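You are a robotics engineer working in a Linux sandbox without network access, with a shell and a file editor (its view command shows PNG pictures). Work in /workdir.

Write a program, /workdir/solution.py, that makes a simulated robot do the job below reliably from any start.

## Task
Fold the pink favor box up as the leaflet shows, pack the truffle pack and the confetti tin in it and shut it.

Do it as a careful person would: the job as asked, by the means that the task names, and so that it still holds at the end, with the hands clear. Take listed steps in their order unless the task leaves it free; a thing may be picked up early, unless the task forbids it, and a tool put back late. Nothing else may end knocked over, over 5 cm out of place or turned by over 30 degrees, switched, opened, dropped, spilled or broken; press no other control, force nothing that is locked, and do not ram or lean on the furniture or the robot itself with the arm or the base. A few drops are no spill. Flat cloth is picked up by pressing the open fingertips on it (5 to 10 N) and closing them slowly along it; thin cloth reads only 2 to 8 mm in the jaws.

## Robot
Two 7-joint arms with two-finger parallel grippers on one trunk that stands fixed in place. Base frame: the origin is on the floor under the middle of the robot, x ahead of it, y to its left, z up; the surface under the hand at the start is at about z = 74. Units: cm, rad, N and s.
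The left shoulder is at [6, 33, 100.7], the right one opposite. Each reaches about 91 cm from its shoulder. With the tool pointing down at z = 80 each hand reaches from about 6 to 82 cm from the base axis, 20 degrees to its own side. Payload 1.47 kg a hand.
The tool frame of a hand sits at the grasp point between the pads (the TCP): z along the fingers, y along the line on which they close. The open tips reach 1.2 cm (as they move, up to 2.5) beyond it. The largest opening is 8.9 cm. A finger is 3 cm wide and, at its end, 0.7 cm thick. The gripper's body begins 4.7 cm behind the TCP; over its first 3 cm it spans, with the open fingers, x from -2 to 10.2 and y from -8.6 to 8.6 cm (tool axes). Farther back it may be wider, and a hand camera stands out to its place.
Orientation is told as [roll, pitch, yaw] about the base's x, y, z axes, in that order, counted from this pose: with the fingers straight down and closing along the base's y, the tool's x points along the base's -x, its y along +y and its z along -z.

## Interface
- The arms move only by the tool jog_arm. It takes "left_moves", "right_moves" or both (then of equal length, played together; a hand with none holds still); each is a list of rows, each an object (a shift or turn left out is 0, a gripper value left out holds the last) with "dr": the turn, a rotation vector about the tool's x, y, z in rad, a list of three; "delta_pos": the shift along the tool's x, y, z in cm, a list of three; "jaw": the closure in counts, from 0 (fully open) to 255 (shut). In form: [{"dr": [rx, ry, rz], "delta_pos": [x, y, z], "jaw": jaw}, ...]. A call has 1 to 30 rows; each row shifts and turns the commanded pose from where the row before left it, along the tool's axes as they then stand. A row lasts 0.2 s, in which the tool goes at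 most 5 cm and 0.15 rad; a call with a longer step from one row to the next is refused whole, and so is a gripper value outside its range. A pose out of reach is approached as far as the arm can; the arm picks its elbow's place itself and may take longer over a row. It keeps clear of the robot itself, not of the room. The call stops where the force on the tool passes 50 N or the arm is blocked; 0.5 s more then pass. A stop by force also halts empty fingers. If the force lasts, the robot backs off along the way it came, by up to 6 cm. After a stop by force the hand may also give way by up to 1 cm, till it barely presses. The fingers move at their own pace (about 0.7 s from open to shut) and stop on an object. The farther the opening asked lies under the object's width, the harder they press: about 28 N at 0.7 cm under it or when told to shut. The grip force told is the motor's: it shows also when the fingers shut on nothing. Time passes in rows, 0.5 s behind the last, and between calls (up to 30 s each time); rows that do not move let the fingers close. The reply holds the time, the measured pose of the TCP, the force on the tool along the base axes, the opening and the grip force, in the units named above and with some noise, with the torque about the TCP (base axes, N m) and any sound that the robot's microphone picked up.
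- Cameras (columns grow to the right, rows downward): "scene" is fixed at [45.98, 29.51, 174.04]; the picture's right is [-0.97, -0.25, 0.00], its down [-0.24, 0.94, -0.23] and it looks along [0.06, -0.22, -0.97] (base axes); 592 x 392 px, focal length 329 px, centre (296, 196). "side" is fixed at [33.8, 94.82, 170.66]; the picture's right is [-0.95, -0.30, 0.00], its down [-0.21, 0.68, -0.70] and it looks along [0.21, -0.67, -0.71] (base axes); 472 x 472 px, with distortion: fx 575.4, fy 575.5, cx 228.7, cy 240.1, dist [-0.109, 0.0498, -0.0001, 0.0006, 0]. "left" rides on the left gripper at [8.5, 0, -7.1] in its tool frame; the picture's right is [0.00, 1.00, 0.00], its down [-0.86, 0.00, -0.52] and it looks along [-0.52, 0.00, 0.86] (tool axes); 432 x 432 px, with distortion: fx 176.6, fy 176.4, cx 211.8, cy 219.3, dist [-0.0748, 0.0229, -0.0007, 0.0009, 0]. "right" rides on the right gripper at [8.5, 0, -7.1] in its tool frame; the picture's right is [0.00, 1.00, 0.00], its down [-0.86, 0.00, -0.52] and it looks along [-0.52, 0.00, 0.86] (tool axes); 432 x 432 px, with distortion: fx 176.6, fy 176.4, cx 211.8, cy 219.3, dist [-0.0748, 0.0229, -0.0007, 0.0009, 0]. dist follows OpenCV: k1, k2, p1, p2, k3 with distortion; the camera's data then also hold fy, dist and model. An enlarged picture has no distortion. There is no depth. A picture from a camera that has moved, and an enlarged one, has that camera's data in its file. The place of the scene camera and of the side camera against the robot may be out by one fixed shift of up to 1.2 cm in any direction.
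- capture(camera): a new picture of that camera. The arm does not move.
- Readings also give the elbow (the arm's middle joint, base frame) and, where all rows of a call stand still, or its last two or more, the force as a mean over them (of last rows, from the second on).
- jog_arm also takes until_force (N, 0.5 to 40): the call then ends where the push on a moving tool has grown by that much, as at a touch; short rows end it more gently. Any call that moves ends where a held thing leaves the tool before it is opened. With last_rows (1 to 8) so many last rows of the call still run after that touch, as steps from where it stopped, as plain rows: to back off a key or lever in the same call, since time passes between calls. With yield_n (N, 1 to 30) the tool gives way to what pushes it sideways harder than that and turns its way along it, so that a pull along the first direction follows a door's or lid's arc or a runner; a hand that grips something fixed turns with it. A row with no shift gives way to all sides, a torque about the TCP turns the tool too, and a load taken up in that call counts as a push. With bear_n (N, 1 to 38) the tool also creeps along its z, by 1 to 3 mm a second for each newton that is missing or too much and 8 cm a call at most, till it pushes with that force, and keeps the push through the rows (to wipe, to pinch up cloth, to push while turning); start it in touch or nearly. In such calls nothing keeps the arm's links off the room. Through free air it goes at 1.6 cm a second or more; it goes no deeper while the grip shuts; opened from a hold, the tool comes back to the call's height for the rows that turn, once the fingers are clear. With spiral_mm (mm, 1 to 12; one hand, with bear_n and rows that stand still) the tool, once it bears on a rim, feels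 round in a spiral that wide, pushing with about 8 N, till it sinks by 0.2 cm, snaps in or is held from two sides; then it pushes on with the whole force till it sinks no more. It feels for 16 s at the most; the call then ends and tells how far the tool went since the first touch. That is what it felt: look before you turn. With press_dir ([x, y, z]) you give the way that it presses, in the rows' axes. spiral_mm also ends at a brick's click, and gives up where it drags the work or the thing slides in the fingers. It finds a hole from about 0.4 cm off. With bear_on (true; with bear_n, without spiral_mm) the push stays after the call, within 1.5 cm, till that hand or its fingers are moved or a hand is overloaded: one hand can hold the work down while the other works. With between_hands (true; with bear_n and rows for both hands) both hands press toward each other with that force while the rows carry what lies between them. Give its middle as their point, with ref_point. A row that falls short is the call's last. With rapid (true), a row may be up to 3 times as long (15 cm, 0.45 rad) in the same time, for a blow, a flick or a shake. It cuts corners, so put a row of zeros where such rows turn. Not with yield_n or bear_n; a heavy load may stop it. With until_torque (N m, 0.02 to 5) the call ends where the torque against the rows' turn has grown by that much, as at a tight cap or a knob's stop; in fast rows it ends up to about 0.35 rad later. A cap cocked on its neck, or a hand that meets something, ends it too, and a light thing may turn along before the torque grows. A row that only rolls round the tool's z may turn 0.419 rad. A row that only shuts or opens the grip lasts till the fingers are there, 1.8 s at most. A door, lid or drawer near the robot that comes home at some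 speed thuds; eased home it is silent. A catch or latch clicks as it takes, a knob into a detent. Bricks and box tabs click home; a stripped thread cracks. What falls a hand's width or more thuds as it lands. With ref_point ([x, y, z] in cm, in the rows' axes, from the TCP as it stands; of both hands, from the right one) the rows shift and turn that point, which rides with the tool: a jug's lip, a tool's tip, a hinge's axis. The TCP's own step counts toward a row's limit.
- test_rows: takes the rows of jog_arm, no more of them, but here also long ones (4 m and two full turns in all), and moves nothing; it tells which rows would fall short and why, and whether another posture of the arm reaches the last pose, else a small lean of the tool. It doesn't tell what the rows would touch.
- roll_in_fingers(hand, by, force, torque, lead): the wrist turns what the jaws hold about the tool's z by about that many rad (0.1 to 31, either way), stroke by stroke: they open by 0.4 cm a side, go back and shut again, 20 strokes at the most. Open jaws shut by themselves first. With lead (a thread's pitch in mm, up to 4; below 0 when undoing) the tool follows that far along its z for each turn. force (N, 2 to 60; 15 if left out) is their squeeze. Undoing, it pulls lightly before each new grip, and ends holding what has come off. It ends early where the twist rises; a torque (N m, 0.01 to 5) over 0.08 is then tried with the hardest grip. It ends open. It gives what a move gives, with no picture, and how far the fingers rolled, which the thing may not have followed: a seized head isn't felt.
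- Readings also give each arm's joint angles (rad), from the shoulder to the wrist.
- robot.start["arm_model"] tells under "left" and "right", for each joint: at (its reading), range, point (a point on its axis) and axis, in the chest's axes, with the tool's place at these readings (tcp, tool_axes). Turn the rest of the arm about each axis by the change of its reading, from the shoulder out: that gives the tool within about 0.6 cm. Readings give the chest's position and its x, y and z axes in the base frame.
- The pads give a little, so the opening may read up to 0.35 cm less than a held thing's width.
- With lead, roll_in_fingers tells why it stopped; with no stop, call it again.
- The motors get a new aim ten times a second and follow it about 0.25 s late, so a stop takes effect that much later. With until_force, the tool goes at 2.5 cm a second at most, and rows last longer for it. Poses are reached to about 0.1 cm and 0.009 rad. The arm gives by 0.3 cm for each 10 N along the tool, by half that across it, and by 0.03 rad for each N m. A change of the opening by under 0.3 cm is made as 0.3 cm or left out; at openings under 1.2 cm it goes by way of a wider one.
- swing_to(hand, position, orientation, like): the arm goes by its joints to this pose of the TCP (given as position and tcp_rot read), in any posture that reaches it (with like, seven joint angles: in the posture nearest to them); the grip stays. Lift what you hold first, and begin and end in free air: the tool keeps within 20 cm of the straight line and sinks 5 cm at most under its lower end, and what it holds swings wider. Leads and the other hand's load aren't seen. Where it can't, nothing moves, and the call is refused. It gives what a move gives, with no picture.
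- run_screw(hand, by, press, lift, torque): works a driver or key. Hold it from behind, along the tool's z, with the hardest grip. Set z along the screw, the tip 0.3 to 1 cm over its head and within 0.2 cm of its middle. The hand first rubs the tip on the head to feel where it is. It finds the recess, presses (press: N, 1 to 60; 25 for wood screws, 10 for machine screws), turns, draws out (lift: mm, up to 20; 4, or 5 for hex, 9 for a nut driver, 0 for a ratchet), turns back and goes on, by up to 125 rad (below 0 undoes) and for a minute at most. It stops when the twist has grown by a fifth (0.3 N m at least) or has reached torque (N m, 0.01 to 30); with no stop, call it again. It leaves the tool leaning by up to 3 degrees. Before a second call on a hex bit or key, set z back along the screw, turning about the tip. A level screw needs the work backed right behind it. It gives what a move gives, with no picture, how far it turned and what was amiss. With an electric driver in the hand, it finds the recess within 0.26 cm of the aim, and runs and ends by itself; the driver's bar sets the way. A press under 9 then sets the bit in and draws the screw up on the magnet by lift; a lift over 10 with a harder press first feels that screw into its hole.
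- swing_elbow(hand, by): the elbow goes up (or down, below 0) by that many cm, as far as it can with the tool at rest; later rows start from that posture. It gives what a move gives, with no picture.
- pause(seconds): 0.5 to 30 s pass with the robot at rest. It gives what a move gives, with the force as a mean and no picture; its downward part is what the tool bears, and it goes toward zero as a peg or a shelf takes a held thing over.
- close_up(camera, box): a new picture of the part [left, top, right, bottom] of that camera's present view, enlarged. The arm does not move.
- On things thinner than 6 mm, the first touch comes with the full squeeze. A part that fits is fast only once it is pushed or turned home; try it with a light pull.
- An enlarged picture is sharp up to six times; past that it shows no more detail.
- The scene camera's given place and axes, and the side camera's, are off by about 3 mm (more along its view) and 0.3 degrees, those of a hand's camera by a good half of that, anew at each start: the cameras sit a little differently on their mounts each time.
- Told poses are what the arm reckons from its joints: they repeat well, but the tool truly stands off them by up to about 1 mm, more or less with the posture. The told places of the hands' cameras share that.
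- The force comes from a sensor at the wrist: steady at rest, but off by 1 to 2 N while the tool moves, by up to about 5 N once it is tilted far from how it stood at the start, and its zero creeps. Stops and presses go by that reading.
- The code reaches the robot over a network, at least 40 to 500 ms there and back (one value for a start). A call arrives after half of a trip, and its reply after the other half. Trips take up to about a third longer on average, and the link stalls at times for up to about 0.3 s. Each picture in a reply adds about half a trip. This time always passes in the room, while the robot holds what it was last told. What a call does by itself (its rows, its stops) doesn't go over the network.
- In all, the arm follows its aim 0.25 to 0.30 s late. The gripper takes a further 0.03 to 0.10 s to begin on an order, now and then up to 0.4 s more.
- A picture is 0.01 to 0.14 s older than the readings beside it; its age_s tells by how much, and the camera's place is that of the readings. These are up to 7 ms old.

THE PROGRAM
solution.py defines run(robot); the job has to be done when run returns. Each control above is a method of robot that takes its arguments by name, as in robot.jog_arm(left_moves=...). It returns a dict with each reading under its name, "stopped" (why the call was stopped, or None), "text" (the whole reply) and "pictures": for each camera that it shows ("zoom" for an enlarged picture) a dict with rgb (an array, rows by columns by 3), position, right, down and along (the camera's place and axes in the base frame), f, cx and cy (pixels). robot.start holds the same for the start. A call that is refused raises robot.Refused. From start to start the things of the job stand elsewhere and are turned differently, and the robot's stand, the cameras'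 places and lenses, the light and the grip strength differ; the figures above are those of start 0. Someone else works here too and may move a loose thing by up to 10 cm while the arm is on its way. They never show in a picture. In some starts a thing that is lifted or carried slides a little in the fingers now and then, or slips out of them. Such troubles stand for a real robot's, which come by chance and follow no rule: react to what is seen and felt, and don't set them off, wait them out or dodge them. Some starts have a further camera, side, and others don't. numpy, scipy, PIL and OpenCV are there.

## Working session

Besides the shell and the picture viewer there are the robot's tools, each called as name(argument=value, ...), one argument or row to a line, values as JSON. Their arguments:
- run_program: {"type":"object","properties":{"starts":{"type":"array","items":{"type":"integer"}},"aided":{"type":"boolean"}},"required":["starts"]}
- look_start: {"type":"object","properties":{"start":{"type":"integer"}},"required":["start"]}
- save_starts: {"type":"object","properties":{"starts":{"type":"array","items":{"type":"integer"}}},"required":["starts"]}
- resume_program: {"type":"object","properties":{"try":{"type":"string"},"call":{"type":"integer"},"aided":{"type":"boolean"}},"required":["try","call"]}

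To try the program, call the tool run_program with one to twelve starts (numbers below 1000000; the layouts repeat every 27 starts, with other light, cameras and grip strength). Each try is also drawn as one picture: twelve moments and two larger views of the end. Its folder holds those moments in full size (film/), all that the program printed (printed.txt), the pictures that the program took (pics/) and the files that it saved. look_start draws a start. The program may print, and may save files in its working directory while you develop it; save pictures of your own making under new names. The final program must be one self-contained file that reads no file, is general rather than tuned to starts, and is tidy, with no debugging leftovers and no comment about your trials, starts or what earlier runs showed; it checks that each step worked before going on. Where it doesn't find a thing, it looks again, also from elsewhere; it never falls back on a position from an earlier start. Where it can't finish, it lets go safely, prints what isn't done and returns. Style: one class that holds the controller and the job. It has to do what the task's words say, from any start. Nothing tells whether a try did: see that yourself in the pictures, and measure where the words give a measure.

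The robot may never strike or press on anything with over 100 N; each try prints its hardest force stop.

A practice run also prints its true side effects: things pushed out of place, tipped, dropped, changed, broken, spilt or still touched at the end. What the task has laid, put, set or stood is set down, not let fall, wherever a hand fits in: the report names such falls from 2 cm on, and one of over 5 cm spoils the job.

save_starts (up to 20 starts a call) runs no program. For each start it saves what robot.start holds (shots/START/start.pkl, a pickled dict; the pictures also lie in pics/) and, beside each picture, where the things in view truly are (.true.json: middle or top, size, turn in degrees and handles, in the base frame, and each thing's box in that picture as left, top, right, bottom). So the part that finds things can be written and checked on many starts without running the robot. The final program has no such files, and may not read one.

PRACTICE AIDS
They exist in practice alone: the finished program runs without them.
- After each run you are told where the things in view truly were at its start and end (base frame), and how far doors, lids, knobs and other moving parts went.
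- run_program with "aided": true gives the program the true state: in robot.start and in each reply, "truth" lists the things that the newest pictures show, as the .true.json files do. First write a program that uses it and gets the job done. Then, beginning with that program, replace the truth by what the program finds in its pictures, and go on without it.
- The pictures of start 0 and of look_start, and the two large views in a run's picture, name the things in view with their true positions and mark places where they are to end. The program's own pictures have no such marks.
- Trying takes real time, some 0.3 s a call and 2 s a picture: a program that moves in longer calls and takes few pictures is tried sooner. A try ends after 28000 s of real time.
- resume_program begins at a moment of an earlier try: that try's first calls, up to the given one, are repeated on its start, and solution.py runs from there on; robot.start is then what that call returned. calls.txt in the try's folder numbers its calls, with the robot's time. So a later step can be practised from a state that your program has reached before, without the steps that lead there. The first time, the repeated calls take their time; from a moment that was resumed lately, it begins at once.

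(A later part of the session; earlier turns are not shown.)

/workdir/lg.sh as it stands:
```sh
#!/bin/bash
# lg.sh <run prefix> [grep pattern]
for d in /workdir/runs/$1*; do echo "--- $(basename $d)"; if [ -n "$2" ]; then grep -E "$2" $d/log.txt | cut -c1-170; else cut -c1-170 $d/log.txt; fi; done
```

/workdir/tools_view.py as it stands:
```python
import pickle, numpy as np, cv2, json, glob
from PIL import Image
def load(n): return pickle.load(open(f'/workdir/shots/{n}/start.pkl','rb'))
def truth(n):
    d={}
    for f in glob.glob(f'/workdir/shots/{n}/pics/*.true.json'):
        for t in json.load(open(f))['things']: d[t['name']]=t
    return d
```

run_program(
  starts=[4,17,13,8,1,2],
  aided=true,
)

```text
start 4: the program ran to its end; ended at 1418 s after 756 calls; force stops 0; side effects: none; picture: runs/060_start4/film.png
truly, at the start (base frame, cm): pink favor box middle [61.8, -3.2, 74.1], turned 34.0 degrees; truffle pack middle [60.6, -29.9, 74.9], turned 143.0 degrees; pink favor box inside top [61.7, -3.1, 74.3], turned 34.0 degrees; confetti tin middle [76.3, 23.5, 74.9], turned -12.0 degrees; pink favor box left front ear middle [57.6, -17.4, 74.1], turned to -0.0 degrees (shut 90.0, open 0.0); pink favor box left side middle [52.3, -9.7, 74.1], turned to 0.0 degrees (shut 90.0, open 0.0); coupe glass middle [64.1, -41.6, 78.4], turned -90.0 degrees; pink favor box left back ear middle [47.1, -2.1, 74.1], turned to 0.0 degrees (shut 90.0, open 0.0); pink favor box front wall middle [67.2, -11.1, 74.1], turned to -0.0 degrees (shut 90.0, open 0.0); pink favor box wall top middle [69.0, -13.7, 74.1], turned to -0.0 degrees (shut 90.0, open 0.0); pink favor box inner wall middle [70.8, -16.3, 74.1], turned to -0.0 degrees (shut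 90.0, open 0.0); coupe glass middle [61.5, -51.5, 78.4], turned -90.0 degrees; pink favor box back wall middle [56.4, 4.6, 74.1], turned to -0.0 degrees (shut 90.0, open 0.0); coupe glass middle [71.9, -48.1, 78.4], turned -90.0 degrees; pink favor box left lid wing middle [42.7, 6.5, 74.1], turned to 0.0 degrees (shut 90.0, open 0.0); coupe glass middle [56.0, -58.3, 78.4], turned -90.0 degrees
truly, at the end (base frame, cm): pink favor box middle [57.1, -3.2, 74.1], turned 3.0 degrees; truffle pack middle [56.8, -0.3, 75.2], turned -177.0 degrees; pink favor box inside top [57.1, -3.0, 74.3], turned 3.0 degrees; confetti tin middle [57.3, -5.6, 75.2], turned -98.0 degrees; pink favor box left lid wing middle [49.2, -3.2, 77.8], turned to 97.2 degrees (shut 90.0, open 0.0); pink favor box left side middle [48.4, -3.6, 77.0], turned to 89.3 degrees (shut 90.0, open 0.0); pink favor box left front ear middle [51.7, -9.8, 77.0], turned to 89.6 degrees (shut 90.0, open 0.0); pink favor box lid middle [57.1, -2.5, 79.9], turned to 92.0 degrees (shut 90.0, open 0.0); pink favor box wall top middle [57.4, -9.6, 79.9], turned to 81.0 degrees (shut 90.0, open 0.0); pink favor box left back ear middle [51.1, 2.9, 77.0], turned to 89.5 degrees (shut 90.0, open 0.0); pink favor box lid flap middle [57.4, -8.7, 77.5], turned to 87.8 degrees (shut 90.0, open 0.0); pink favor box inner wall middle [57.4, -9.2, 77.1], turned to 98.2 degrees (shut 90.0, open 0.0); pink favor box front wall middle [57.4, -9.9, 77.0], turned to 89.6 degrees (shut 90.0, open 0.0); pink favor box back wall middle [56.8, 3.6, 77.0], turned to 87.8 degrees (shut 90.0, open 0.0); pink favor box right front ear middle [63.1, -9.3, 77.0], turned to 89.6 degrees (shut 90.0, open 0.0); pink favor box right back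 ear middle [62.6, 3.4, 77.0], turned to 89.5 degrees (shut 90.0, open 0.0)
truly, parts that move: pink favor box left front ear turns from 90 (shut) to 0 (open) degrees: -0 at the start, -29.1 to 144.3 on the way, 89.6 at the end; pink favor box left side turns from 90 (shut) to 0 (open) degrees: 0 at the start, -0.5 to 147.1 on the way, 89.3 at the end; pink favor box left back ear turns from 90 (shut) to 0 (open) degrees: 0 at the start, -29 to 144.7 on the way, 89.5 at the end; pink favor box front wall turns from 90 (shut) to 0 (open) degrees: -0 at the start, -0 to 91 on the way, 89.6 at the end; pink favor box wall top turns from 90 (shut) to 0 (open) degrees: -0 at the start, -0.1 to 97 on the way, 81 at the end; pink favor box inner wall turns from 90 (shut) to 0 (open) degrees: -0 at the start, -0 to 108.8 on the way, 98.2 at the end; pink favor box back wall turns from 90 (shut) to 0 (open) degrees: -0 at the start, -0.1 to 90.4 on the way, 87.8 at the end; pink favor box left lid wing turns from 90 (shut) to 0 (open) degrees: 0 at the start, 0 to 163.2 on the way, 97.2 at the end
Trouble: it found no way there; nothing moved
Trouble: it found no way there; nothing moved
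Trouble: it found no way there; nothing moved
Trouble: the arm was stopped in row 7 (right hand): the held thing left the tool; the commanded pose is now th
Trouble: the lid has not stayed shut
Trouble: the lid has not stayed shut
Trouble: the lid has not stayed shut
Trouble: the lid has not stayed shut
Not done: shutting

start 17: the program ran to its end; ended at 269 s after 167 calls; force stops 0; side effects: none; picture: runs/060_start17/film.png
truly, at the start (base frame, cm): pink favor box middle [64.0, -14.9, 74.1], turned -3.0 degrees; truffle pack middle [62.8, -39.7, 74.9], turned 158.0 degrees; pink favor box inside top [64.0, -14.8, 74.3], turned -3.0 degrees; confetti tin middle [61.2, 20.1, 74.9], turned 177.0 degrees; pink favor box left lid wing middle [54.7, 4.4, 74.1], turned to 0.0 degrees (shut 90.0, open 0.0); pink favor box left front ear middle [51.9, -23.5, 74.1], turned to -0.0 degrees (shut 90.0, open 0.0); pink favor box left back ear middle [53.0, -5.1, 74.1], turned to 0.0 degrees (shut 90.0, open 0.0); pink favor box lid flap middle [65.5, 12.1, 74.1], turned to -0.0 degrees (shut 90.0, open 0.0); pink favor box lid middle [65.0, 3.6, 74.1], turned to -0.0 degrees (shut 90.0, open 0.0); pink favor box left side middle [52.5, -14.3, 74.1], turned to -0.0 degrees (shut 90.0, open 0.0); pink favor box back wall middle [64.5, -5.4, 74.1], turned to -0.0 degrees (shut 90.0, open 0.0); pink favor box wall top middle [63.2, -27.6, 74.1], turned to -0.0 degrees (shut 90.0, open 0.0); pink favor box inner wall middle [63.1, -30.8, 74.1], turned to -0.0 degrees (shut 90.0, open 0.0); pink favor box front wall middle [63.4, -24.5, 74.1], turned to -0.0 degrees (shut 90.0, open 0.0); pink favor box right lid wing middle [75.3, 3.3, 74.1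], turned to 0.0 degrees (shut 90.0, open 0.0); coupe glass middle [64.1, -51.6, 78.4], turned -90.0 degrees
truly, at the end (base frame, cm): pink favor box middle [56.6, -3.0, 74.2], turned 0.0 degrees; truffle pack middle [62.8, -39.7, 74.9], turned 158.0 degrees; pink favor box inside top [56.6, -2.9, 74.3], turned 0.0 degrees; confetti tin middle [76.0, 25.0, 74.9], turned 177.0 degrees; pink favor box front wall middle [56.5, -12.6, 74.2], turned to 0.0 degrees (shut 90.0, open 0.0); pink favor box wall top middle [56.5, -15.7, 74.2], turned to 0.1 degrees (shut 90.0, open 0.0); pink favor box inner wall middle [56.5, -18.9, 74.2], turned to -0.0 degrees (shut 90.0, open 0.0); pink favor box right front ear middle [68.0, -12.4, 74.2], turned to 0.0 degrees (shut 90.0, open 0.0); pink favor box left front ear middle [45.0, -12.2, 74.2], turned to 0.0 degrees (shut 90.0, open 0.0); pink favor box right side middle [68.1, -3.1, 74.2], turned to 0.0 degrees (shut 90.0, open 0.0); pink favor box left side middle [45.1, -3.0, 74.2], turned to 0.0 degrees (shut 90.0, open 0.0); pink favor box left back ear middle [45.1, 6.3, 74.2], turned to -0.0 degrees (shut 90.0, open 0.0); pink favor box back wall middle [56.6, 6.5, 74.2], turned to -0.0 degrees (shut 90.0, open 0.0); pink favor box right back ear middle [68.1, 6.2, 74.2], turned to 0.0 degrees (shut 90.0, open 0.0); pink favor box left lid wing middle [46.4, 15.9, 74.2], turned to 0.0 degrees (shut 90.0, open 0.0); pink favor box lid middle [56.7, 15.5, 74.2], turned to -0.0 degrees (shut 90.0, open 0.0)
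truly, parts that move: pink favor box left lid wing turns from 90 (shut) to 0 (open) degrees: 0 at the start, 0 to 0 on the way, 0 at the end; pink favor box left front ear turns from 90 (shut) to 0 (open) degrees: -0 at the start, -0 to -0 on the way, 0 at the end; pink favor box left back ear turns from 90 (shut) to 0 (open) degrees: 0 at the start, 0 to 0 on the way, -0 at the end; pink favor box lid flap turns from 90 (shut) to 0 (open) degrees: -0 at the start, -0 to -0 on the way, 0 at the end; pink favor box lid turns from 90 (shut) to 0 (open) degrees: -0 at the start, -0 to -0 on the way, -0 at the end; pink favor box left side turns from 90 (shut) to 0 (open) degrees: -0 at the start, -0 to -0 on the way, 0 at the end; pink favor box back wall turns from 90 (shut) to 0 (open) degrees: -0 at the start, -0 to -0 on the way, -0 at the end; pink favor box wall top turns from 90 (shut) to 0 (open) degrees: -0 at the start, -0 to 0.1 on the way, 0.1 at the end
Trouble: it found no way there; nothing moved
Trouble: it found no way there; nothing moved
Trouble: it found no way there; nothing moved
Trouble: it found no way there; nothing moved
Not done: the sides; the ears; the front wall; its tabs; the back wall, wings and flap; packing the truffle pa

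start 13: the program ran to its end; ended at 849 s after 487 calls; force stops 0; side effects: favor left dust is still touched; picture: runs/060_start13/film.png
truly, at the start (base frame, cm): pink favor box middle [57.5, -6.1, 74.1], turned 10.0 degrees; truffle pack middle [61.3, -30.5, 74.9], turned -75.0 degrees; pink favor box inside top [57.4, -5.9, 74.3], turned 10.0 degrees; confetti tin middle [71.0, 24.3, 74.9], turned -118.0 degrees; pink favor box left front ear middle [47.6, -17.1, 74.1], turned to -0.0 degrees (shut 90.0, open 0.0); pink favor box left side middle [46.1, -8.0, 74.1], turned to -0.0 degrees (shut 90.0, open 0.0); pink favor box wall top middle [59.6, -18.6, 74.1], turned to -0.0 degrees (shut 90.0, open 0.0); pink favor box front wall middle [59.0, -15.5, 74.1], turned to -0.0 degrees (shut 90.0, open 0.0); pink favor box inner wall middle [60.1, -21.7, 74.1], turned to -0.0 degrees (shut 90.0, open 0.0); pink favor box left back ear middle [44.6, 1.2, 74.1], turned to 0.0 degrees (shut 90.0, open 0.0); coupe glass middle [59.1, -41.6, 78.4], turned -90.0 degrees; pink favor box back wall middle [55.9, 3.3, 74.1], turned to -0.0 degrees (shut 90.0, open 0.0); pink favor box right front ear middle [70.3, -13.3, 74.1], turned to -0.0 degrees (shut 90.0, open 0.0); coupe glass middle [56.5, -51.5, 78.4], turned -90.0 degrees; pink favor box left lid wing middle [44.2, 10.8, 74.1], turned to 0.0 degrees (shut 90.0, open 0.0); pink favor box right side middle [68.8, -4.2, 74.1], turned to -0.0 degrees (shut 90.0, open 0.0)
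truly, at the end (base frame, cm): pink favor box middle [53.5, 0.0, 74.6], turned -3.0 degrees; truffle pack middle [65.9, -29.9, 74.9], turned 0.0 degrees; pink favor box inside top [53.6, 0.2, 74.7], turned -3.0 degrees; confetti tin middle [73.4, 16.4, 74.9], turned -116.0 degrees; pink favor box left lid wing middle [44.8, 19.1, 76.9], turned to 39.3 degrees (shut 90.0, open 0.0); pink favor box lid flap middle [55.0, 25.1, 78.7], turned to 65.8 degrees (shut 90.0, open 0.0); pink favor box lid middle [54.6, 18.4, 75.5], turned to 4.4 degrees (shut 90.0, open 0.0); pink favor box left back ear middle [48.2, 7.3, 77.1], turned to 81.6 degrees (shut 90.0, open 0.0); pink favor box right lid wing middle [62.7, 17.9, 77.6], turned to 92.2 degrees (shut 90.0, open 0.0); pink favor box back wall middle [54.1, 9.5, 74.4], turned to 7.8 degrees (shut 90.0, open 0.0); pink favor box right back ear middle [59.7, 6.5, 77.1], turned to 82.3 degrees (shut 90.0, open 0.0); pink favor box left side middle [44.9, 0.7, 77.4], turned to 88.8 degrees (shut 90.0, open 0.0); pink favor box right side middle [62.3, -0.3, 77.4], turned to 88.8 degrees (shut 90.0, open 0.0); pink favor box wall top middle [53.2, -6.0, 80.7], turned to 80.6 degrees (shut 90.0, open 0.0); pink favor box inner wall middle [53.2, -5.8, 77.9], turned to 98.6 degrees (shut 90.0, open 0.0); pink favor box left front ear middle [47.4, -5.8, 77.9], turned to 89.6 degrees (shut 90.0, open 0.0)
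truly, parts that move: pink favor box left front ear turns from 90 (shut) to 0 (open) degrees: -0 at the start, -27.9 to 143.5 on the way, 89.6 at the end; pink favor box left side turns from 90 (shut) to 0 (open) degrees: -0 at the start, -0.1 to 147.1 on the way, 88.8 at the end; pink favor box wall top turns from 90 (shut) to 0 (open) degrees: -0 at the start, -0.1 to 97 on the way, 80.6 at the end; pink favor box front wall turns from 90 (shut) to 0 (open) degrees: -0 at the start, -0 to 91.2 on the way, 89.6 at the end; pink favor box inner wall turns from 90 (shut) to 0 (open) degrees: -0 at the start, -0.8 to 109.4 on the way, 98.6 at the end; pink favor box left back ear turns from 90 (shut) to 0 (open) degrees: 0 at the start, -27.9 to 144.7 on the way, 81.6 at the end; pink favor box back wall turns from 90 (shut) to 0 (open) degrees: -0 at the start, -0.1 to 80.8 on the way, 7.8 at the end; pink favor box right front ear turns from 90 (shut) to 0 (open) degrees: -0 at the start, -24.4 to 144.5 on the way, 89.6 at the end
Trouble: the confetti tin has moved
Trouble: the arm was stopped in row 5 (left hand): the arm was blocked; the commanded pose is now the measured
Trouble: a place is out of reach
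Trouble: a place is out of reach
Trouble: a place is out of reach
Trouble: a place is out of reach
Trouble: a place is out of reach
Trouble: a place is out of reach
Trouble: a place is out of reach
Not done: the back wall, wings and flap; packing the truffle pack; packing the confetti tin; shutting

start 8: the program ran to its end; ended at 1113 s after 611 calls; force stops 0; side effects: none; picture: runs/060_start8/film.png
truly, at the start (base frame, cm): pink favor box middle [55.9, -7.0, 74.1], turned 35.0 degrees; truffle pack middle [48.6, -30.3, 74.9], turned -29.0 degrees; pink favor box inside top [55.8, -6.8, 74.3], turned 35.0 degrees; confetti tin middle [68.6, 30.6, 74.9], turned 58.0 degrees; coupe glass middle [49.1, -41.7, 78.4], turned -90.0 degrees; pink favor box left front ear middle [51.8, -21.2, 74.1], turned to -0.0 degrees (shut 90.0, open 0.0); pink favor box left side middle [46.5, -13.6, 74.1], turned to -0.0 degrees (shut 90.0, open 0.0); pink favor box left back ear middle [41.2, -6.0, 74.1], turned to 0.0 degrees (shut 90.0, open 0.0); coupe glass middle [46.5, -51.5, 78.4], turned -90.0 degrees; pink favor box front wall middle [61.4, -14.8, 74.1], turned to -0.0 degrees (shut 90.0, open 0.0); coupe glass middle [56.9, -48.1, 78.4], turned -90.0 degrees; pink favor box wall top middle [63.2, -17.4, 74.1], turned to -0.0 degrees (shut 90.0, open 0.0); coupe glass middle [64.3, -41.2, 78.4], turned -90.0 degrees; pink favor box inner wall middle [65.0, -20.0, 74.1], turned to -0.0 degrees (shut 90.0, open 0.0); pink favor box left lid wing middle [36.7, 2.5, 74.1], turned to 0.0 degrees (shut 90.0, open 0.0); pink favor box back wall middle [50.5, 0.8, 74.1], turned to -0.0 degrees (shut 90.0, open 0.0)
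truly, at the end (base frame, cm): pink favor box middle [51.2, 0.0, 74.1], turned 3.0 degrees; truffle pack middle [51.0, 3.1, 75.2], turned 2.0 degrees; pink favor box inside top [51.2, 0.1, 74.3], turned 3.0 degrees; confetti tin middle [51.4, -2.4, 75.2], turned -29.0 degrees; coupe glass middle [41.0, -58.3, 78.4], turned -90.0 degrees; coupe glass middle [46.5, -51.5, 78.4], turned -90.0 degrees; coupe glass middle [49.1, -41.7, 78.4], turned -90.0 degrees; coupe glass middle [56.9, -48.1, 78.4], turned -90.0 degrees
truly, parts that move: pink favor box left front ear turns from 90 (shut) to 0 (open) degrees: -0 at the start, -27.8 to 144.5 on the way, 89.6 at the end; pink favor box left side turns from 90 (shut) to 0 (open) degrees: -0 at the start, -0 to 146.1 on the way, 89.2 at the end; pink favor box left back ear turns from 90 (shut) to 0 (open) degrees: 0 at the start, -27.8 to 145.4 on the way, 89.7 at the end; pink favor box front wall turns from 90 (shut) to 0 (open) degrees: -0 at the start, -0 to 90.9 on the way, 89.6 at the end; pink favor box wall top turns from 90 (shut) to 0 (open) degrees: -0 at the start, -0.1 to 96.8 on the way, 80 at the end; pink favor box inner wall turns from 90 (shut) to 0 (open) degrees: -0 at the start, -0.6 to 108.6 on the way, 99.2 at the end; pink favor box left lid wing turns from 90 (shut) to 0 (open) degrees: 0 at the start, 0 to 166.1 on the way, 98.7 at the end; pink favor box back wall turns from 90 (shut) to 0 (open) degrees: -0 at the start, -0.1 to 90.4 on the way, 87.8 at the end
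The box is folded, packed and shut.

start 1: the program ran to its end; ended at 1246 s after 644 calls; force stops 0; side effects: none; picture: runs/060_start1/film.png
truly, at the start (base frame, cm): pink favor box middle [54.2, -0.4, 74.1], turned 29.0 degrees; truffle pack middle [54.2, -25.6, 74.9], turned 27.0 degrees; pink favor box inside top [54.2, -0.3, 74.3], turned 29.0 degrees; confetti tin middle [70.8, 31.3, 74.9], turned 13.0 degrees; pink favor box left front ear middle [48.7, -14.1, 74.1], turned to -0.0 degrees (shut 90.0, open 0.0); pink favor box left side middle [44.2, -6.0, 74.1], turned to -0.0 degrees (shut 90.0, open 0.0); coupe glass middle [54.0, -36.7, 78.4], turned -90.0 degrees; pink favor box front wall middle [58.9, -8.8, 74.1], turned to -0.0 degrees (shut 90.0, open 0.0); pink favor box wall top middle [60.4, -11.5, 74.1], turned to -0.0 degrees (shut 90.0, open 0.0); pink favor box inner wall middle [61.9, -14.3, 74.1], turned to -0.0 degrees (shut 90.0, open 0.0); pink favor box left back ear middle [39.7, 2.1, 74.1], turned to 0.0 degrees (shut 90.0, open 0.0); coupe glass middle [51.5, -46.5, 78.4], turned -90.0 degrees; pink favor box back wall middle [49.6, 7.9, 74.1], turned to -0.0 degrees (shut 90.0, open 0.0); coupe glass middle [61.9, -43.1, 78.4], turned -90.0 degrees; coupe glass middle [69.3, -36.2, 78.4], turned -90.0 degrees; pink favor box left lid wing middle [36.1, 11.1, 74.1], turned to 0.0 degrees (shut 90.0, open 0.0)
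truly, at the end (base frame, cm): pink favor box middle [55.1, 1.0, 74.1], turned 3.0 degrees; truffle pack middle [55.0, 4.1, 75.2], turned 3.0 degrees; pink favor box inside top [55.1, 1.1, 74.3], turned 3.0 degrees; confetti tin middle [55.2, -1.2, 75.2], turned -74.0 degrees; coupe glass middle [46.0, -53.3, 78.4], turned -90.0 degrees; coupe glass middle [51.5, -46.5, 78.4], turned -90.0 degrees; coupe glass middle [54.0, -36.7, 78.4], turned -90.0 degrees
truly, parts that move: pink favor box left front ear turns from 90 (shut) to 0 (open) degrees: -0 at the start, -27.9 to 143.5 on the way, 89.6 at the end; pink favor box left side turns from 90 (shut) to 0 (open) degrees: -0 at the start, -0 to 146.6 on the way, 89.2 at the end; pink favor box front wall turns from 90 (shut) to 0 (open) degrees: -0 at the start, -0 to 91.1 on the way, 89.6 at the end; pink favor box wall top turns from 90 (shut) to 0 (open) degrees: -0 at the start, -0.1 to 97 on the way, 81.1 at the end; pink favor box inner wall turns from 90 (shut) to 0 (open) degrees: -0 at the start, -0 to 109.3 on the way, 98.1 at the end; pink favor box left back ear turns from 90 (shut) to 0 (open) degrees: 0 at the start, -27.9 to 144 on the way, 89.7 at the end; pink favor box back wall turns from 90 (shut) to 0 (open) degrees: -0 at the start, -0.1 to 90.4 on the way, 87.8 at the end; pink favor box left lid wing turns from 90 (shut) to 0 (open) degrees: 0 at the start, 0 to 166.7 on the way, 99.1 at the end
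The box is folded, packed and shut.

start 2: the program ran to its end; ended at 1248 s after 583 calls; force stops 0; side effects: none; picture: runs/060_start2/film.png
truly, at the start (base frame, cm): pink favor box middle [64.1, -5.8, 74.1], turned 23.0 degrees; truffle pack middle [80.8, -35.0, 74.9], turned -17.0 degrees; pink favor box inside top [64.0, -5.6, 74.3], turned 23.0 degrees; confetti tin middle [63.4, 27.2, 74.9], turned -171.0 degrees; pink favor box left front ear middle [57.2, -18.9, 74.1], turned to -0.0 degrees (shut 90.0, open 0.0); pink favor box left side middle [53.5, -10.4, 74.1], turned to -0.0 degrees (shut 90.0, open 0.0); coupe glass middle [59.1, -46.6, 78.4], turned -90.0 degrees; pink favor box wall top middle [69.1, -17.5, 74.1], turned to -0.0 degrees (shut 90.0, open 0.0); pink favor box inner wall middle [70.4, -20.4, 74.1], turned to -0.0 degrees (shut 90.0, open 0.0); pink favor box front wall middle [67.8, -14.6, 74.1], turned to -0.0 degrees (shut 90.0, open 0.0); pink favor box left back ear middle [49.8, -1.9, 74.1], turned to 0.0 degrees (shut 90.0, open 0.0); coupe glass middle [56.5, -56.5, 78.4], turned -90.0 degrees; coupe glass middle [66.9, -53.1, 78.4], turned -90.0 degrees; coupe glass middle [74.3, -46.2, 78.4], turned -90.0 degrees; pink favor box back wall middle [60.3, 2.9, 74.1], turned to -0.0 degrees (shut 90.0, open 0.0); coupe glass middle [51.0, -63.3, 78.4], turned -90.0 degrees
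truly, at the end (base frame, cm): pink favor box middle [53.4, 0.0, 74.1], turned 2.0 degrees; truffle pack middle [53.2, 3.3, 75.2], turned 1.0 degrees; pink favor box inside top [53.4, 0.2, 74.3], turned 2.0 degrees; confetti tin middle [53.4, -2.2, 75.2], turned 100.0 degrees; coupe glass middle [51.0, -63.3, 78.4], turned -90.0 degrees; coupe glass middle [56.5, -56.5, 78.4], turned -90.0 degrees; coupe glass middle [59.1, -46.6, 78.4], turned -90.0 degrees
truly, parts that move: pink favor box left front ear turns from 90 (shut) to 0 (open) degrees: -0 at the start, -33.7 to 144.1 on the way, 89.6 at the end; pink favor box left side turns from 90 (shut) to 0 (open) degrees: -0 at the start, -0.1 to 148.2 on the way, 89.2 at the end; pink favor box wall top turns from 90 (shut) to 0 (open) degrees: -0 at the start, -0.1 to 96.8 on the way, 81 at the end; pink favor box inner wall turns from 90 (shut) to 0 (open) degrees: -0 at the start, -0 to 108.6 on the way, 98.2 at the end; pink favor box front wall turns from 90 (shut) to 0 (open) degrees: -0 at the start, -0 to 90.9 on the way, 89.6 at the end; pink favor box left back ear turns from 90 (shut) to 0 (open) degrees: 0 at the start, -33.7 to 143.6 on the way, 89.7 at the end; pink favor box back wall turns from 90 (shut) to 0 (open) degrees: -0 at the start, -0.1 to 90.4 on the way, 87.8 at the end; pink favor box left lid wing turns from 90 (shut) to 0 (open) degrees: 0 at the start, 0 to 156.4 on the way, 92.5 at the end
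The box is folded, packed and shut.
```

```bash
cd /workdir; ./lg.sh 060_start4 | tail -75; ./lg.sh 060_start17 | tail -22; tail -12 runs/060_start17/calls.txt | cut -c1-260
```

```text
131s see#14 1.00 FS=-1 NS=-0:  err [ 0.04 -0.15 -0.26] tilt 0
148s see#15 0.90 FS=-1 NS=-2:  err [ 0.03 -0.16 -0.16] tilt 0
Trouble: it found no way there; nothing moved
154s == the sides
158s see#16 1.00 FS=-1 NS=0:  err [ 0.06 -0.15 -0.31] tilt 0
176s see#17 0.91 FS=-1 NS=-2:  err [ 0.12 -0.13 -0.24] tilt 0
Trouble: it found no way there; nothing moved
181s == the sides
186s see#18 1.00 FS=-2 NS=0:  err [ 0.12 -0.17 -0.39] tilt 0
201s see#19 0.91 FS=-1 NS=-1:  err [ 0.11 -0.17 -0.29] tilt 0
Trouble: it found no way there; nothing moved
207s == the sides
211s see#20 1.00 FS=-1 NS=-0:  err [ 0.12 -0.11 -0.46] tilt 0
228s see#21 0.91 FS=-1 NS=-1:  err [ 0.05 -0.19 -0.35] tilt 0
275s peak F [ 3.  5. 11.]: rbe=-16 rfe=-16 rs=142 err [ 0.35 -0.19 -1.35] tilt 0
314s see#23 0.91 FS=84 FFE=-10 FBE=-9: rbe=-9 rfe=-10 rs=86 err [ 0.08 -0.15  0.1 ] tilt 0
358s peak F [-7.  7. 10.]: lbe=-28 lfe=-28 ls=147 err [-0.02 -0.15  0.1 ] tilt 0
396s see#25 0.90 NS=85 NFE=-15 NBE=-13: lbe=-14 lfe=-14 ls=88 err [ 0.09 -0.14 -0.42] tilt 0
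405s == the ears
422s see#26 0.97 FS=84 NS=85 FBE=-9 NBE=-13:  err [ 0.09 -0.16 -0.52] tilt 0
473s see#27 0.96 FS=80 NS=82 FBE=76 NBE=84: lbe=82 ls=85 rbe=83 rs=82 err [ 0.12 -0.17 -0.52] tilt 0
499s see#28 0.86 FS=80 NS=82 FFE=-10 NFE=-13:  err [ 0.07 -0.29 -0.7 ] tilt 0
550s see#29 0.83 FS=78 NS=82 FFE=80 NFE=89: lfe=82 rfe=81 rs=79 err [ 0.07 -0.27 -0.7 ] tilt 0
555s == the front wall
575s see#30 0.83 FS=77 NS=81 F=-0 I=2:  err [ 0.08 -0.22 -0.68] tilt 0
617s see#31 0.81 FS=77 NS=80 F=34 I=-7: fw=34 iw=2 ls=83 wt=10 err [ 0.06 -0.3   0.19] tilt 0
680s == its tabs
687s see#32 0.98 : fw=90 iw=102 lfe=90 ls=90 rfe=90 rs=90 wt=77 err [-0.06 -0.27 -0.75] tilt 0
      SOUND heard: click, click
708s == the back wall, wings and flap
712s see#33 0.96 B=0: iw=99 wt=80 err [-0.14 -0.29 -0.81] tilt 0
781s see#34 0.56 F=4 FW=-2 NW=6: bw=9 ls=89 rs=89 err [ 0.34 -0.22 -0.05] tilt 9
818s peak F [0. 2. 1.]: lf=118 err [ 0.34 -0.22 -0.05] tilt 9
828s see#36 0.56 F=63: lf=67 err [ 0.36 -0.22 -0.04] tilt 9
873s peak F [ 1. -2.  2.]: rlw=153 err [ 0.36 -0.22 -0.04] tilt 9
890s see#38 0.57 FW=88: rlw=90 err [ 0.45 -0.21  0.25] tilt 9
900s peak F [ 1. -0.  1.]: rlw=160 err [ 0.45 -0.21  0.25] tilt 9
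917s see#40 0.56 FW=94: rlw=96 err [ 0.42 -0.2   0.22] tilt 9
962s peak F [-0. -0.  2.]: llw=155 lf=65 err [ 0.42 -0.2   1.22] tilt 9
981s see#42 0.55 NW=88: llw=92 err [ 0.42 -0.1   0.76] tilt 9
990s peak F [-0. -1.  1.]: llw=163 err [ 0.42 -0.1   0.76] tilt 9
1008s see#44 0.55 NW=94: llw=98 err [ 0.37 -0.06  0.71] tilt 9
1021s see#45 0.90 B=11: bw=10 err [ 0.03 -0.24  0.09] tilt 0
1043s == packing the truffle pack
1053s see#47 0.89 B=19: bw=19 err [ 0.03 -0.25  0.25] tilt 0
   take tru at [ 60.49 -30.15] true [60.6, -29.9, 74.9] cam -36 (0.0, 15)
      STOP stopped in row 7 (right hand): the held thing left the tool; the commanded pose is now the measured one
Trouble: the arm was stopped in row 7 (right hand): the held thing left the tool; the commanded pose is now the measured one
1076s == packing the truffle pack
1087s see#52 0.88 B=19:  err [ 0.04 -0.25  0.21] tilt 0
   take tru at [ 59.92 -25.77] true [60.0, -25.6, 74.9] cam -30 (0.0, 15)
1126s see#55 0.89 B=19:  err [ 0.1  -0.26  0.22] tilt 0
   spot tru h 0.3 True at [-0.17  3.41] 2 true [-0.16  3.57  1.2 ] -178.0 tilt 0
1126s == packing the confetti tin
1138s see#57 0.93 B=19:  err [ 0.11 -0.13  0.16] tilt 0
   take con at [76.37 23.39] true [76.3, 23.5, 74.9] cam 0 (0.0, 15)
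1179s see#60 0.91 B=19:  err [ 0.13 -0.18  0.17] tilt 0
   spot con h 0.3 True at [ 0.08 -1.84] 0 true [-0.   -1.82  1.2 ] -98.0 tilt 0
1179s == shutting
1188s see#61 0.89 B=24 L=-7:  err [ 0.06 -0.29  0.2 ] tilt 0
1238s shut? False 0.71 B=50 L=45: bw=88 lbe=90 ld=92 lf=88 rbe=90 err [ 0.06 -0.39  0.2 ] tilt 0
Trouble: the lid has not stayed shut
1238s == shutting
1247s see#64 0.80 B=100 L=79:  err [ 0.06 -0.12 -0.27] tilt 0
1296s shut? False 0.73 B=50 L=45:  err [ 0.06  1.88 -0.27] tilt 0
Trouble: the lid has not stayed shut
1296s == shutting
1305s see#67 0.82 B=98 L=82:  err [ 0.07 -0.43 -0.17] tilt 0
1356s shut? False 0.71 B=50 L=45:  err [-0.03 -0.23 -0.17] tilt 0
Trouble: the lid has not stayed shut
1356s == shutting
1366s see#70 0.86 B=102 L=76:  err [ 0.04 -0.15 -0.52] tilt 0
1417s shut? False 0.73 B=50 L=45:  err [ 0.14  0.85 -1.52] tilt 0
Trouble: the lid has not stayed shut
Not done: shutting
63s see#6 1.00 :  err [ 0.01 -0.24 -0.33] tilt 0
93s see#7 0.88 :  err [ 0.04  0.02 -0.28] tilt 0
102s see#8 0.92 :  err [ 0.12 -0.2  -0.35] tilt 0
126s see#9 0.69 :  err [-0.01  0.11 -0.2 ] tilt 0
157s calibrated 0.87 pose [56.67 -2.99 -0.18] edge 48.5 end 29.5:  err [-0.03  0.01 -0.18] tilt 0
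157s == the sides
166s see#16 0.85 FS=-1 NS=49:  err [-0.01 -0.01 -0.2 ] tilt 0
182s see#17 0.79 FS=-1 NS=50:  err [ 0.04  0.01 -0.13] tilt 0
Trouble: it found no way there; nothing moved
188s == the sides
192s see#18 0.73 FS=-1 NS=50:  err [ 0.01 -0.03 -0.35] tilt 0
209s see#19 0.80 FS=-1 NS=50:  err [ 0.05 -0.02 -0.14] tilt 0
Trouble: it found no way there; nothing moved
214s == the sides
219s see#20 0.79 FS=-2 NS=49:  err [ 0.   -0.08 -0.39] tilt 0
237s see#21 0.82 FS=-2 NS=50:  err [ 0.05  0.03 -0.22] tilt 0
Trouble: it found no way there; nothing moved
244s == the sides
248s see#22 0.80 FS=-1 NS=50:  err [ 0.02 -0.08 -0.39] tilt 0
264s see#23 0.87 FS=-1 NS=-2:  err [ 0.03  0.01 -0.25] tilt 0
Trouble: it found no way there; nothing moved
Not done: the sides; the ears; the front wall; its tabs; the back wall, wings and flap; packing the truffle pack; packing the confetti tin; shutting
152 252.1 s jog_arm
153 255.6 s jog_arm
154 257.7 s jog_arm
155 259.2 s jog_arm
156 260.4 s jog_arm
157 261.3 s jog_arm
158 262.3 s swing_to
159 263.5 s pause
160 263.6 s capture
161 266.4 s jog_arm
162 267.5 s jog_arm
163 269.0 s jog_arm
```

```bash
cd /workdir && ./lg.sh 060_start13 | tail -42 | cut -c1-200; tail -32 runs/060_start13/calls.txt | cut -c1-220
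```

```text
      REACH time_s: 846.9
left_position: [44.02, 22.55, 79.02]
left_tcp_rot: [0.34, -0.457, -1.572]
left_contact_force: [-0.8, -0.1, -0.5]
left_ft_torque: [-0.07, -0.1, 0.02]
left_gripper_width: 2.96
left_grip_force: 0.3
left_joint angles: [-3.079, -0.3, 2.859, 2.58, -1.545, -0.576, 3.079]
left_elbow: [19.61, 3
Trouble: a place is out of reach
      REACH time_s: 847.6
left_position: [44.02, 22.55, 79.02]
left_tcp_rot: [0.34, -0.457, -1.572]
left_contact_force: [-0.7, 0.1, -0.4]
left_ft_torque: [-0.09, -0.09, 0.0]
left_gripper_width: 2.96
left_grip_force: 0.1
left_joint angles: [-3.079, -0.3, 2.859, 2.58, -1.545, -0.576, 3.079]
left_elbow: [19.61, 33
Trouble: a place is out of reach
848s == the back wall, wings and flap
      REACH time_s: 848.4
left_position: [44.02, 22.55, 79.02]
left_tcp_rot: [0.34, -0.457, -1.572]
left_contact_force: [-0.7, 0.1, -0.4]
left_ft_torque: [-0.08, -0.09, 0.01]
left_gripper_width: 2.96
left_grip_force: 0.1
left_joint angles: [-3.079, -0.3, 2.859, 2.58, -1.545, -0.576, 3.079]
left_elbow: [19.61, 3
Trouble: a place is out of reach
      REACH time_s: 849.2
left_position: [44.02, 22.55, 79.02]
left_tcp_rot: [0.34, -0.457, -1.572]
left_contact_force: [-0.8, 0.1, -0.5]
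left_ft_torque: [-0.08, -0.1, 0.02]
left_gripper_width: 2.96
left_grip_force: 0.5
left_joint angles: [-3.079, -0.3, 2.859, 2.58, -1.545, -0.576, 3.079]
left_elbow: [19.61, 33
Trouble: a place is out of reach
Not done: the back wall, wings and flap; packing the truffle pack; packing the confetti tin; shutting
456 812.6 s jog_arm
457 813.4 s jog_arm
458 814.2 s jog_arm
459 814.9 s jog_arm
460 816.3 s jog_arm
461 817.7 s jog_arm
462 818.8 s jog_arm
463 819.6 s jog_arm
464 822.4 s jog_arm
465 823.1 s jog_arm
466 823.9 s jog_arm
467 824.7 s jog_arm
468 825.4 s jog_arm
469 826.2 s jog_arm
470 827.0 s jog_arm
471 827.7 s jog_arm
472 828.5 s jog_arm
473 829.8 s jog_arm
474 831.2 s jog_arm
475 832.8 s jog_arm
476 838.1 s jog_arm
477 840.5 s jog_arm
478 841.3 s jog_arm
479 842.2 s jog_arm
480 843.2 s jog_arm
481 844.6 s jog_arm
482 845.3 s jog_arm
483 846.1 s jog_arm
484 846.9 s jog_arm
485 847.6 s jog_arm
486 848.4 s jog_arm
487 849.2 s jog_arm
```

```bash
cd /workdir && grep -vE "^(left_|right_)" runs/060_start13/log.txt | grep -v REACH | cut -c1-190 | sed -n '/its tabs/,$p' | head -24; grep -m1 -A9 REACH runs/060_start13/log.txt; cat off.py; ls runs/060_start17/pics | tail -12
```

```text
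601s == its tabs
608s see#32 0.97 : fw=90 iw=102 lfe=90 ls=90 rfe=90 rs=90 wt=77 err [-0.04 -0.02 -0.57] tilt 0
      SOUND heard: click, click
629s == the back wall, wings and flap
634s see#33 0.97 B=0: iw=99 wt=80 err [-0.09 -0.01 -0.58] tilt 0
701s see#34 0.58 F=4 FW=-1 NW=5: bw=7 ls=89 rs=89 err [ 0.32 -0.01  0.07] tilt 7
735s peak F [-1.  3.  1.]: lf=118 err [ 0.32 -0.01  0.07] tilt 7
744s see#36 0.59 F=62: lf=66 err [0.34 0.02 0.08] tilt 7
783s peak F [-1. -1.  2.]: rlw=155 err [0.34 0.02 0.08] tilt 7
801s see#38 0.59 FW=90: rlw=92 err [0.35 0.03 0.17] tilt 7
      STOP stopped in row 5 (left hand): the arm was blocked; the commanded pose is now the measured one
Trouble: the arm was stopped in row 5 (left hand): the arm was blocked; the commanded pose is now the measured one
Trouble: a place is out of reach
845s == the back wall, wings and flap
Trouble: a place is out of reach
Trouble: a place is out of reach
846s == the back wall, wings and flap
Trouble: a place is out of reach
Trouble: a place is out of reach
848s == the back wall, wings and flap
Trouble: a place is out of reach
Trouble: a place is out of reach
Not done: the back wall, wings and flap; packing the truffle pack; packing the confetti tin; shutting
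      REACH time_s: 841.3
left_position: [43.99, 22.57, 79.01]
left_tcp_rot: [0.34, -0.456, -1.572]
left_contact_force: [-2.0, 0.8, -1.0]
left_ft_torque: [-0.06, -0.08, -0.02]
left_gripper_width: 3.0
left_grip_force: 1.0
left_joint angles: [-3.079, -0.3, 2.859, 2.58, -1.546, -0.576, 3.079]
left_elbow: [19.61, 3
Trouble: a place is out of reach
import sys,time,glob,pickle,json
from PIL import Image
src=''.join(open(f'/workdir/src/{n}.py').read() for n in ('head','arm','sight','room','job'))
exec(src)
np.set_printoptions(suppress=True,precision=2,linewidth=150)
from tools_view import load,truth
class FR:
    def __init__(s,n=0): s.start=load(n)
def J(n=0): return BoxPacker(FR(n))
def pics(run):
    d=glob.glob(f'/workdir/runs/{run}*')[0] if run!='last' else sorted(glob.glob('/workdir/runs/*'))[-1]
    fs=[f for f in sorted(glob.glob(d+'/pics/*.png')) if '/000_' not in f]; ms=sorted(glob.glob(d+'/m*.pkl')); out=[]
    for f,m in zip(fs[len(fs)-len(ms):],ms):
        p=json.load(open(f.replace('.png','.json'))); p['rgb']=np.array(Image.open(f).convert('RGB')); m=pickle.load(open(m,'rb'))
        p=BoxPacker.prepared(m['camera'],p); p['m']=m; out.append(p)
    return out
def tpose(p):
    b=p['m']['truth']['pink favor box']; return np.array([*b['centre'][:2],b['yaw']])
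def err(j,T):
    d=j.box-T; d[2]=(d[2]+180)%360-180; return d
def overlay(j,p,k=2):
    im=cv2.resize(np.clip(p['rgb'],0,255).astype(np.uint8),None,fx=k,fy=k,interpolation=cv2.INTER_CUBIC); pl=j.placings(j.box,j.folds)
    for _,px,_ in j.faces(j.mounted(p),pl).values(): cv2.polylines(im,[np.round(((px+0.5)*k-0.5)*16).astype(np.int32)],True,(0,0,255),1,cv2.LINE_AA,4)
    f=j.contour(p,pl,0.4)
    if f:
        for q in f['seen']: cv2.circle(im,tuple(np.round((q+0.5)*k-0.5).astype(int)),1,(0,255,0),-1)
    return im
def save(ims,cols=3):
    H=max(i.shape[0] for i in ims); W=max(i.shape[1] for i in ims); ims=[np.pad(i,((0,H-i.shape[0]),(0,W-i.shape[1]),(0,0))) for i in ims]
    while len(ims)%cols: ims.append(ims[0]*0)
    Image.fromarray(np.vstack([np.hstack(ims[i:i+cols]) for i in range(0,len(ims),cols)]).astype(np.uint8)).save('/workdir/tmp/a.png')
def st(p,run=None,step='shutting'):
    j=J(); m=p['m']; j.mounts=m['mounts']; j.set_frame(m['box']); j.folds=dict(m['folds'])
    if run:
        s=pickle.load(open(glob.glob(f'/workdir/runs/{run}*')[0]+f'/s_{step}.pkl','rb')); j.bare,j.edge,j.end,j.items=s['bare'],s['edge'],s['end'],s['items']
    return j
def seen_ids(run,pat):
    L=open(glob.glob(f'/workdir/runs/{run}*')[0]+'/log.txt').read().split('\n')
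    return [int(re.search(r'see#(\d+)',a).group(1)) for a,b in zip(L,L[1:]) if 'see#' in a and re.search(pat,a+'\n'+b)]
142_left.json
142_left.png
154_left.json
154_left.png
163_left.json
163_left.png
176_left.json
176_left.png
185_left.json
185_left.png
196_left.json
196_left.png
```

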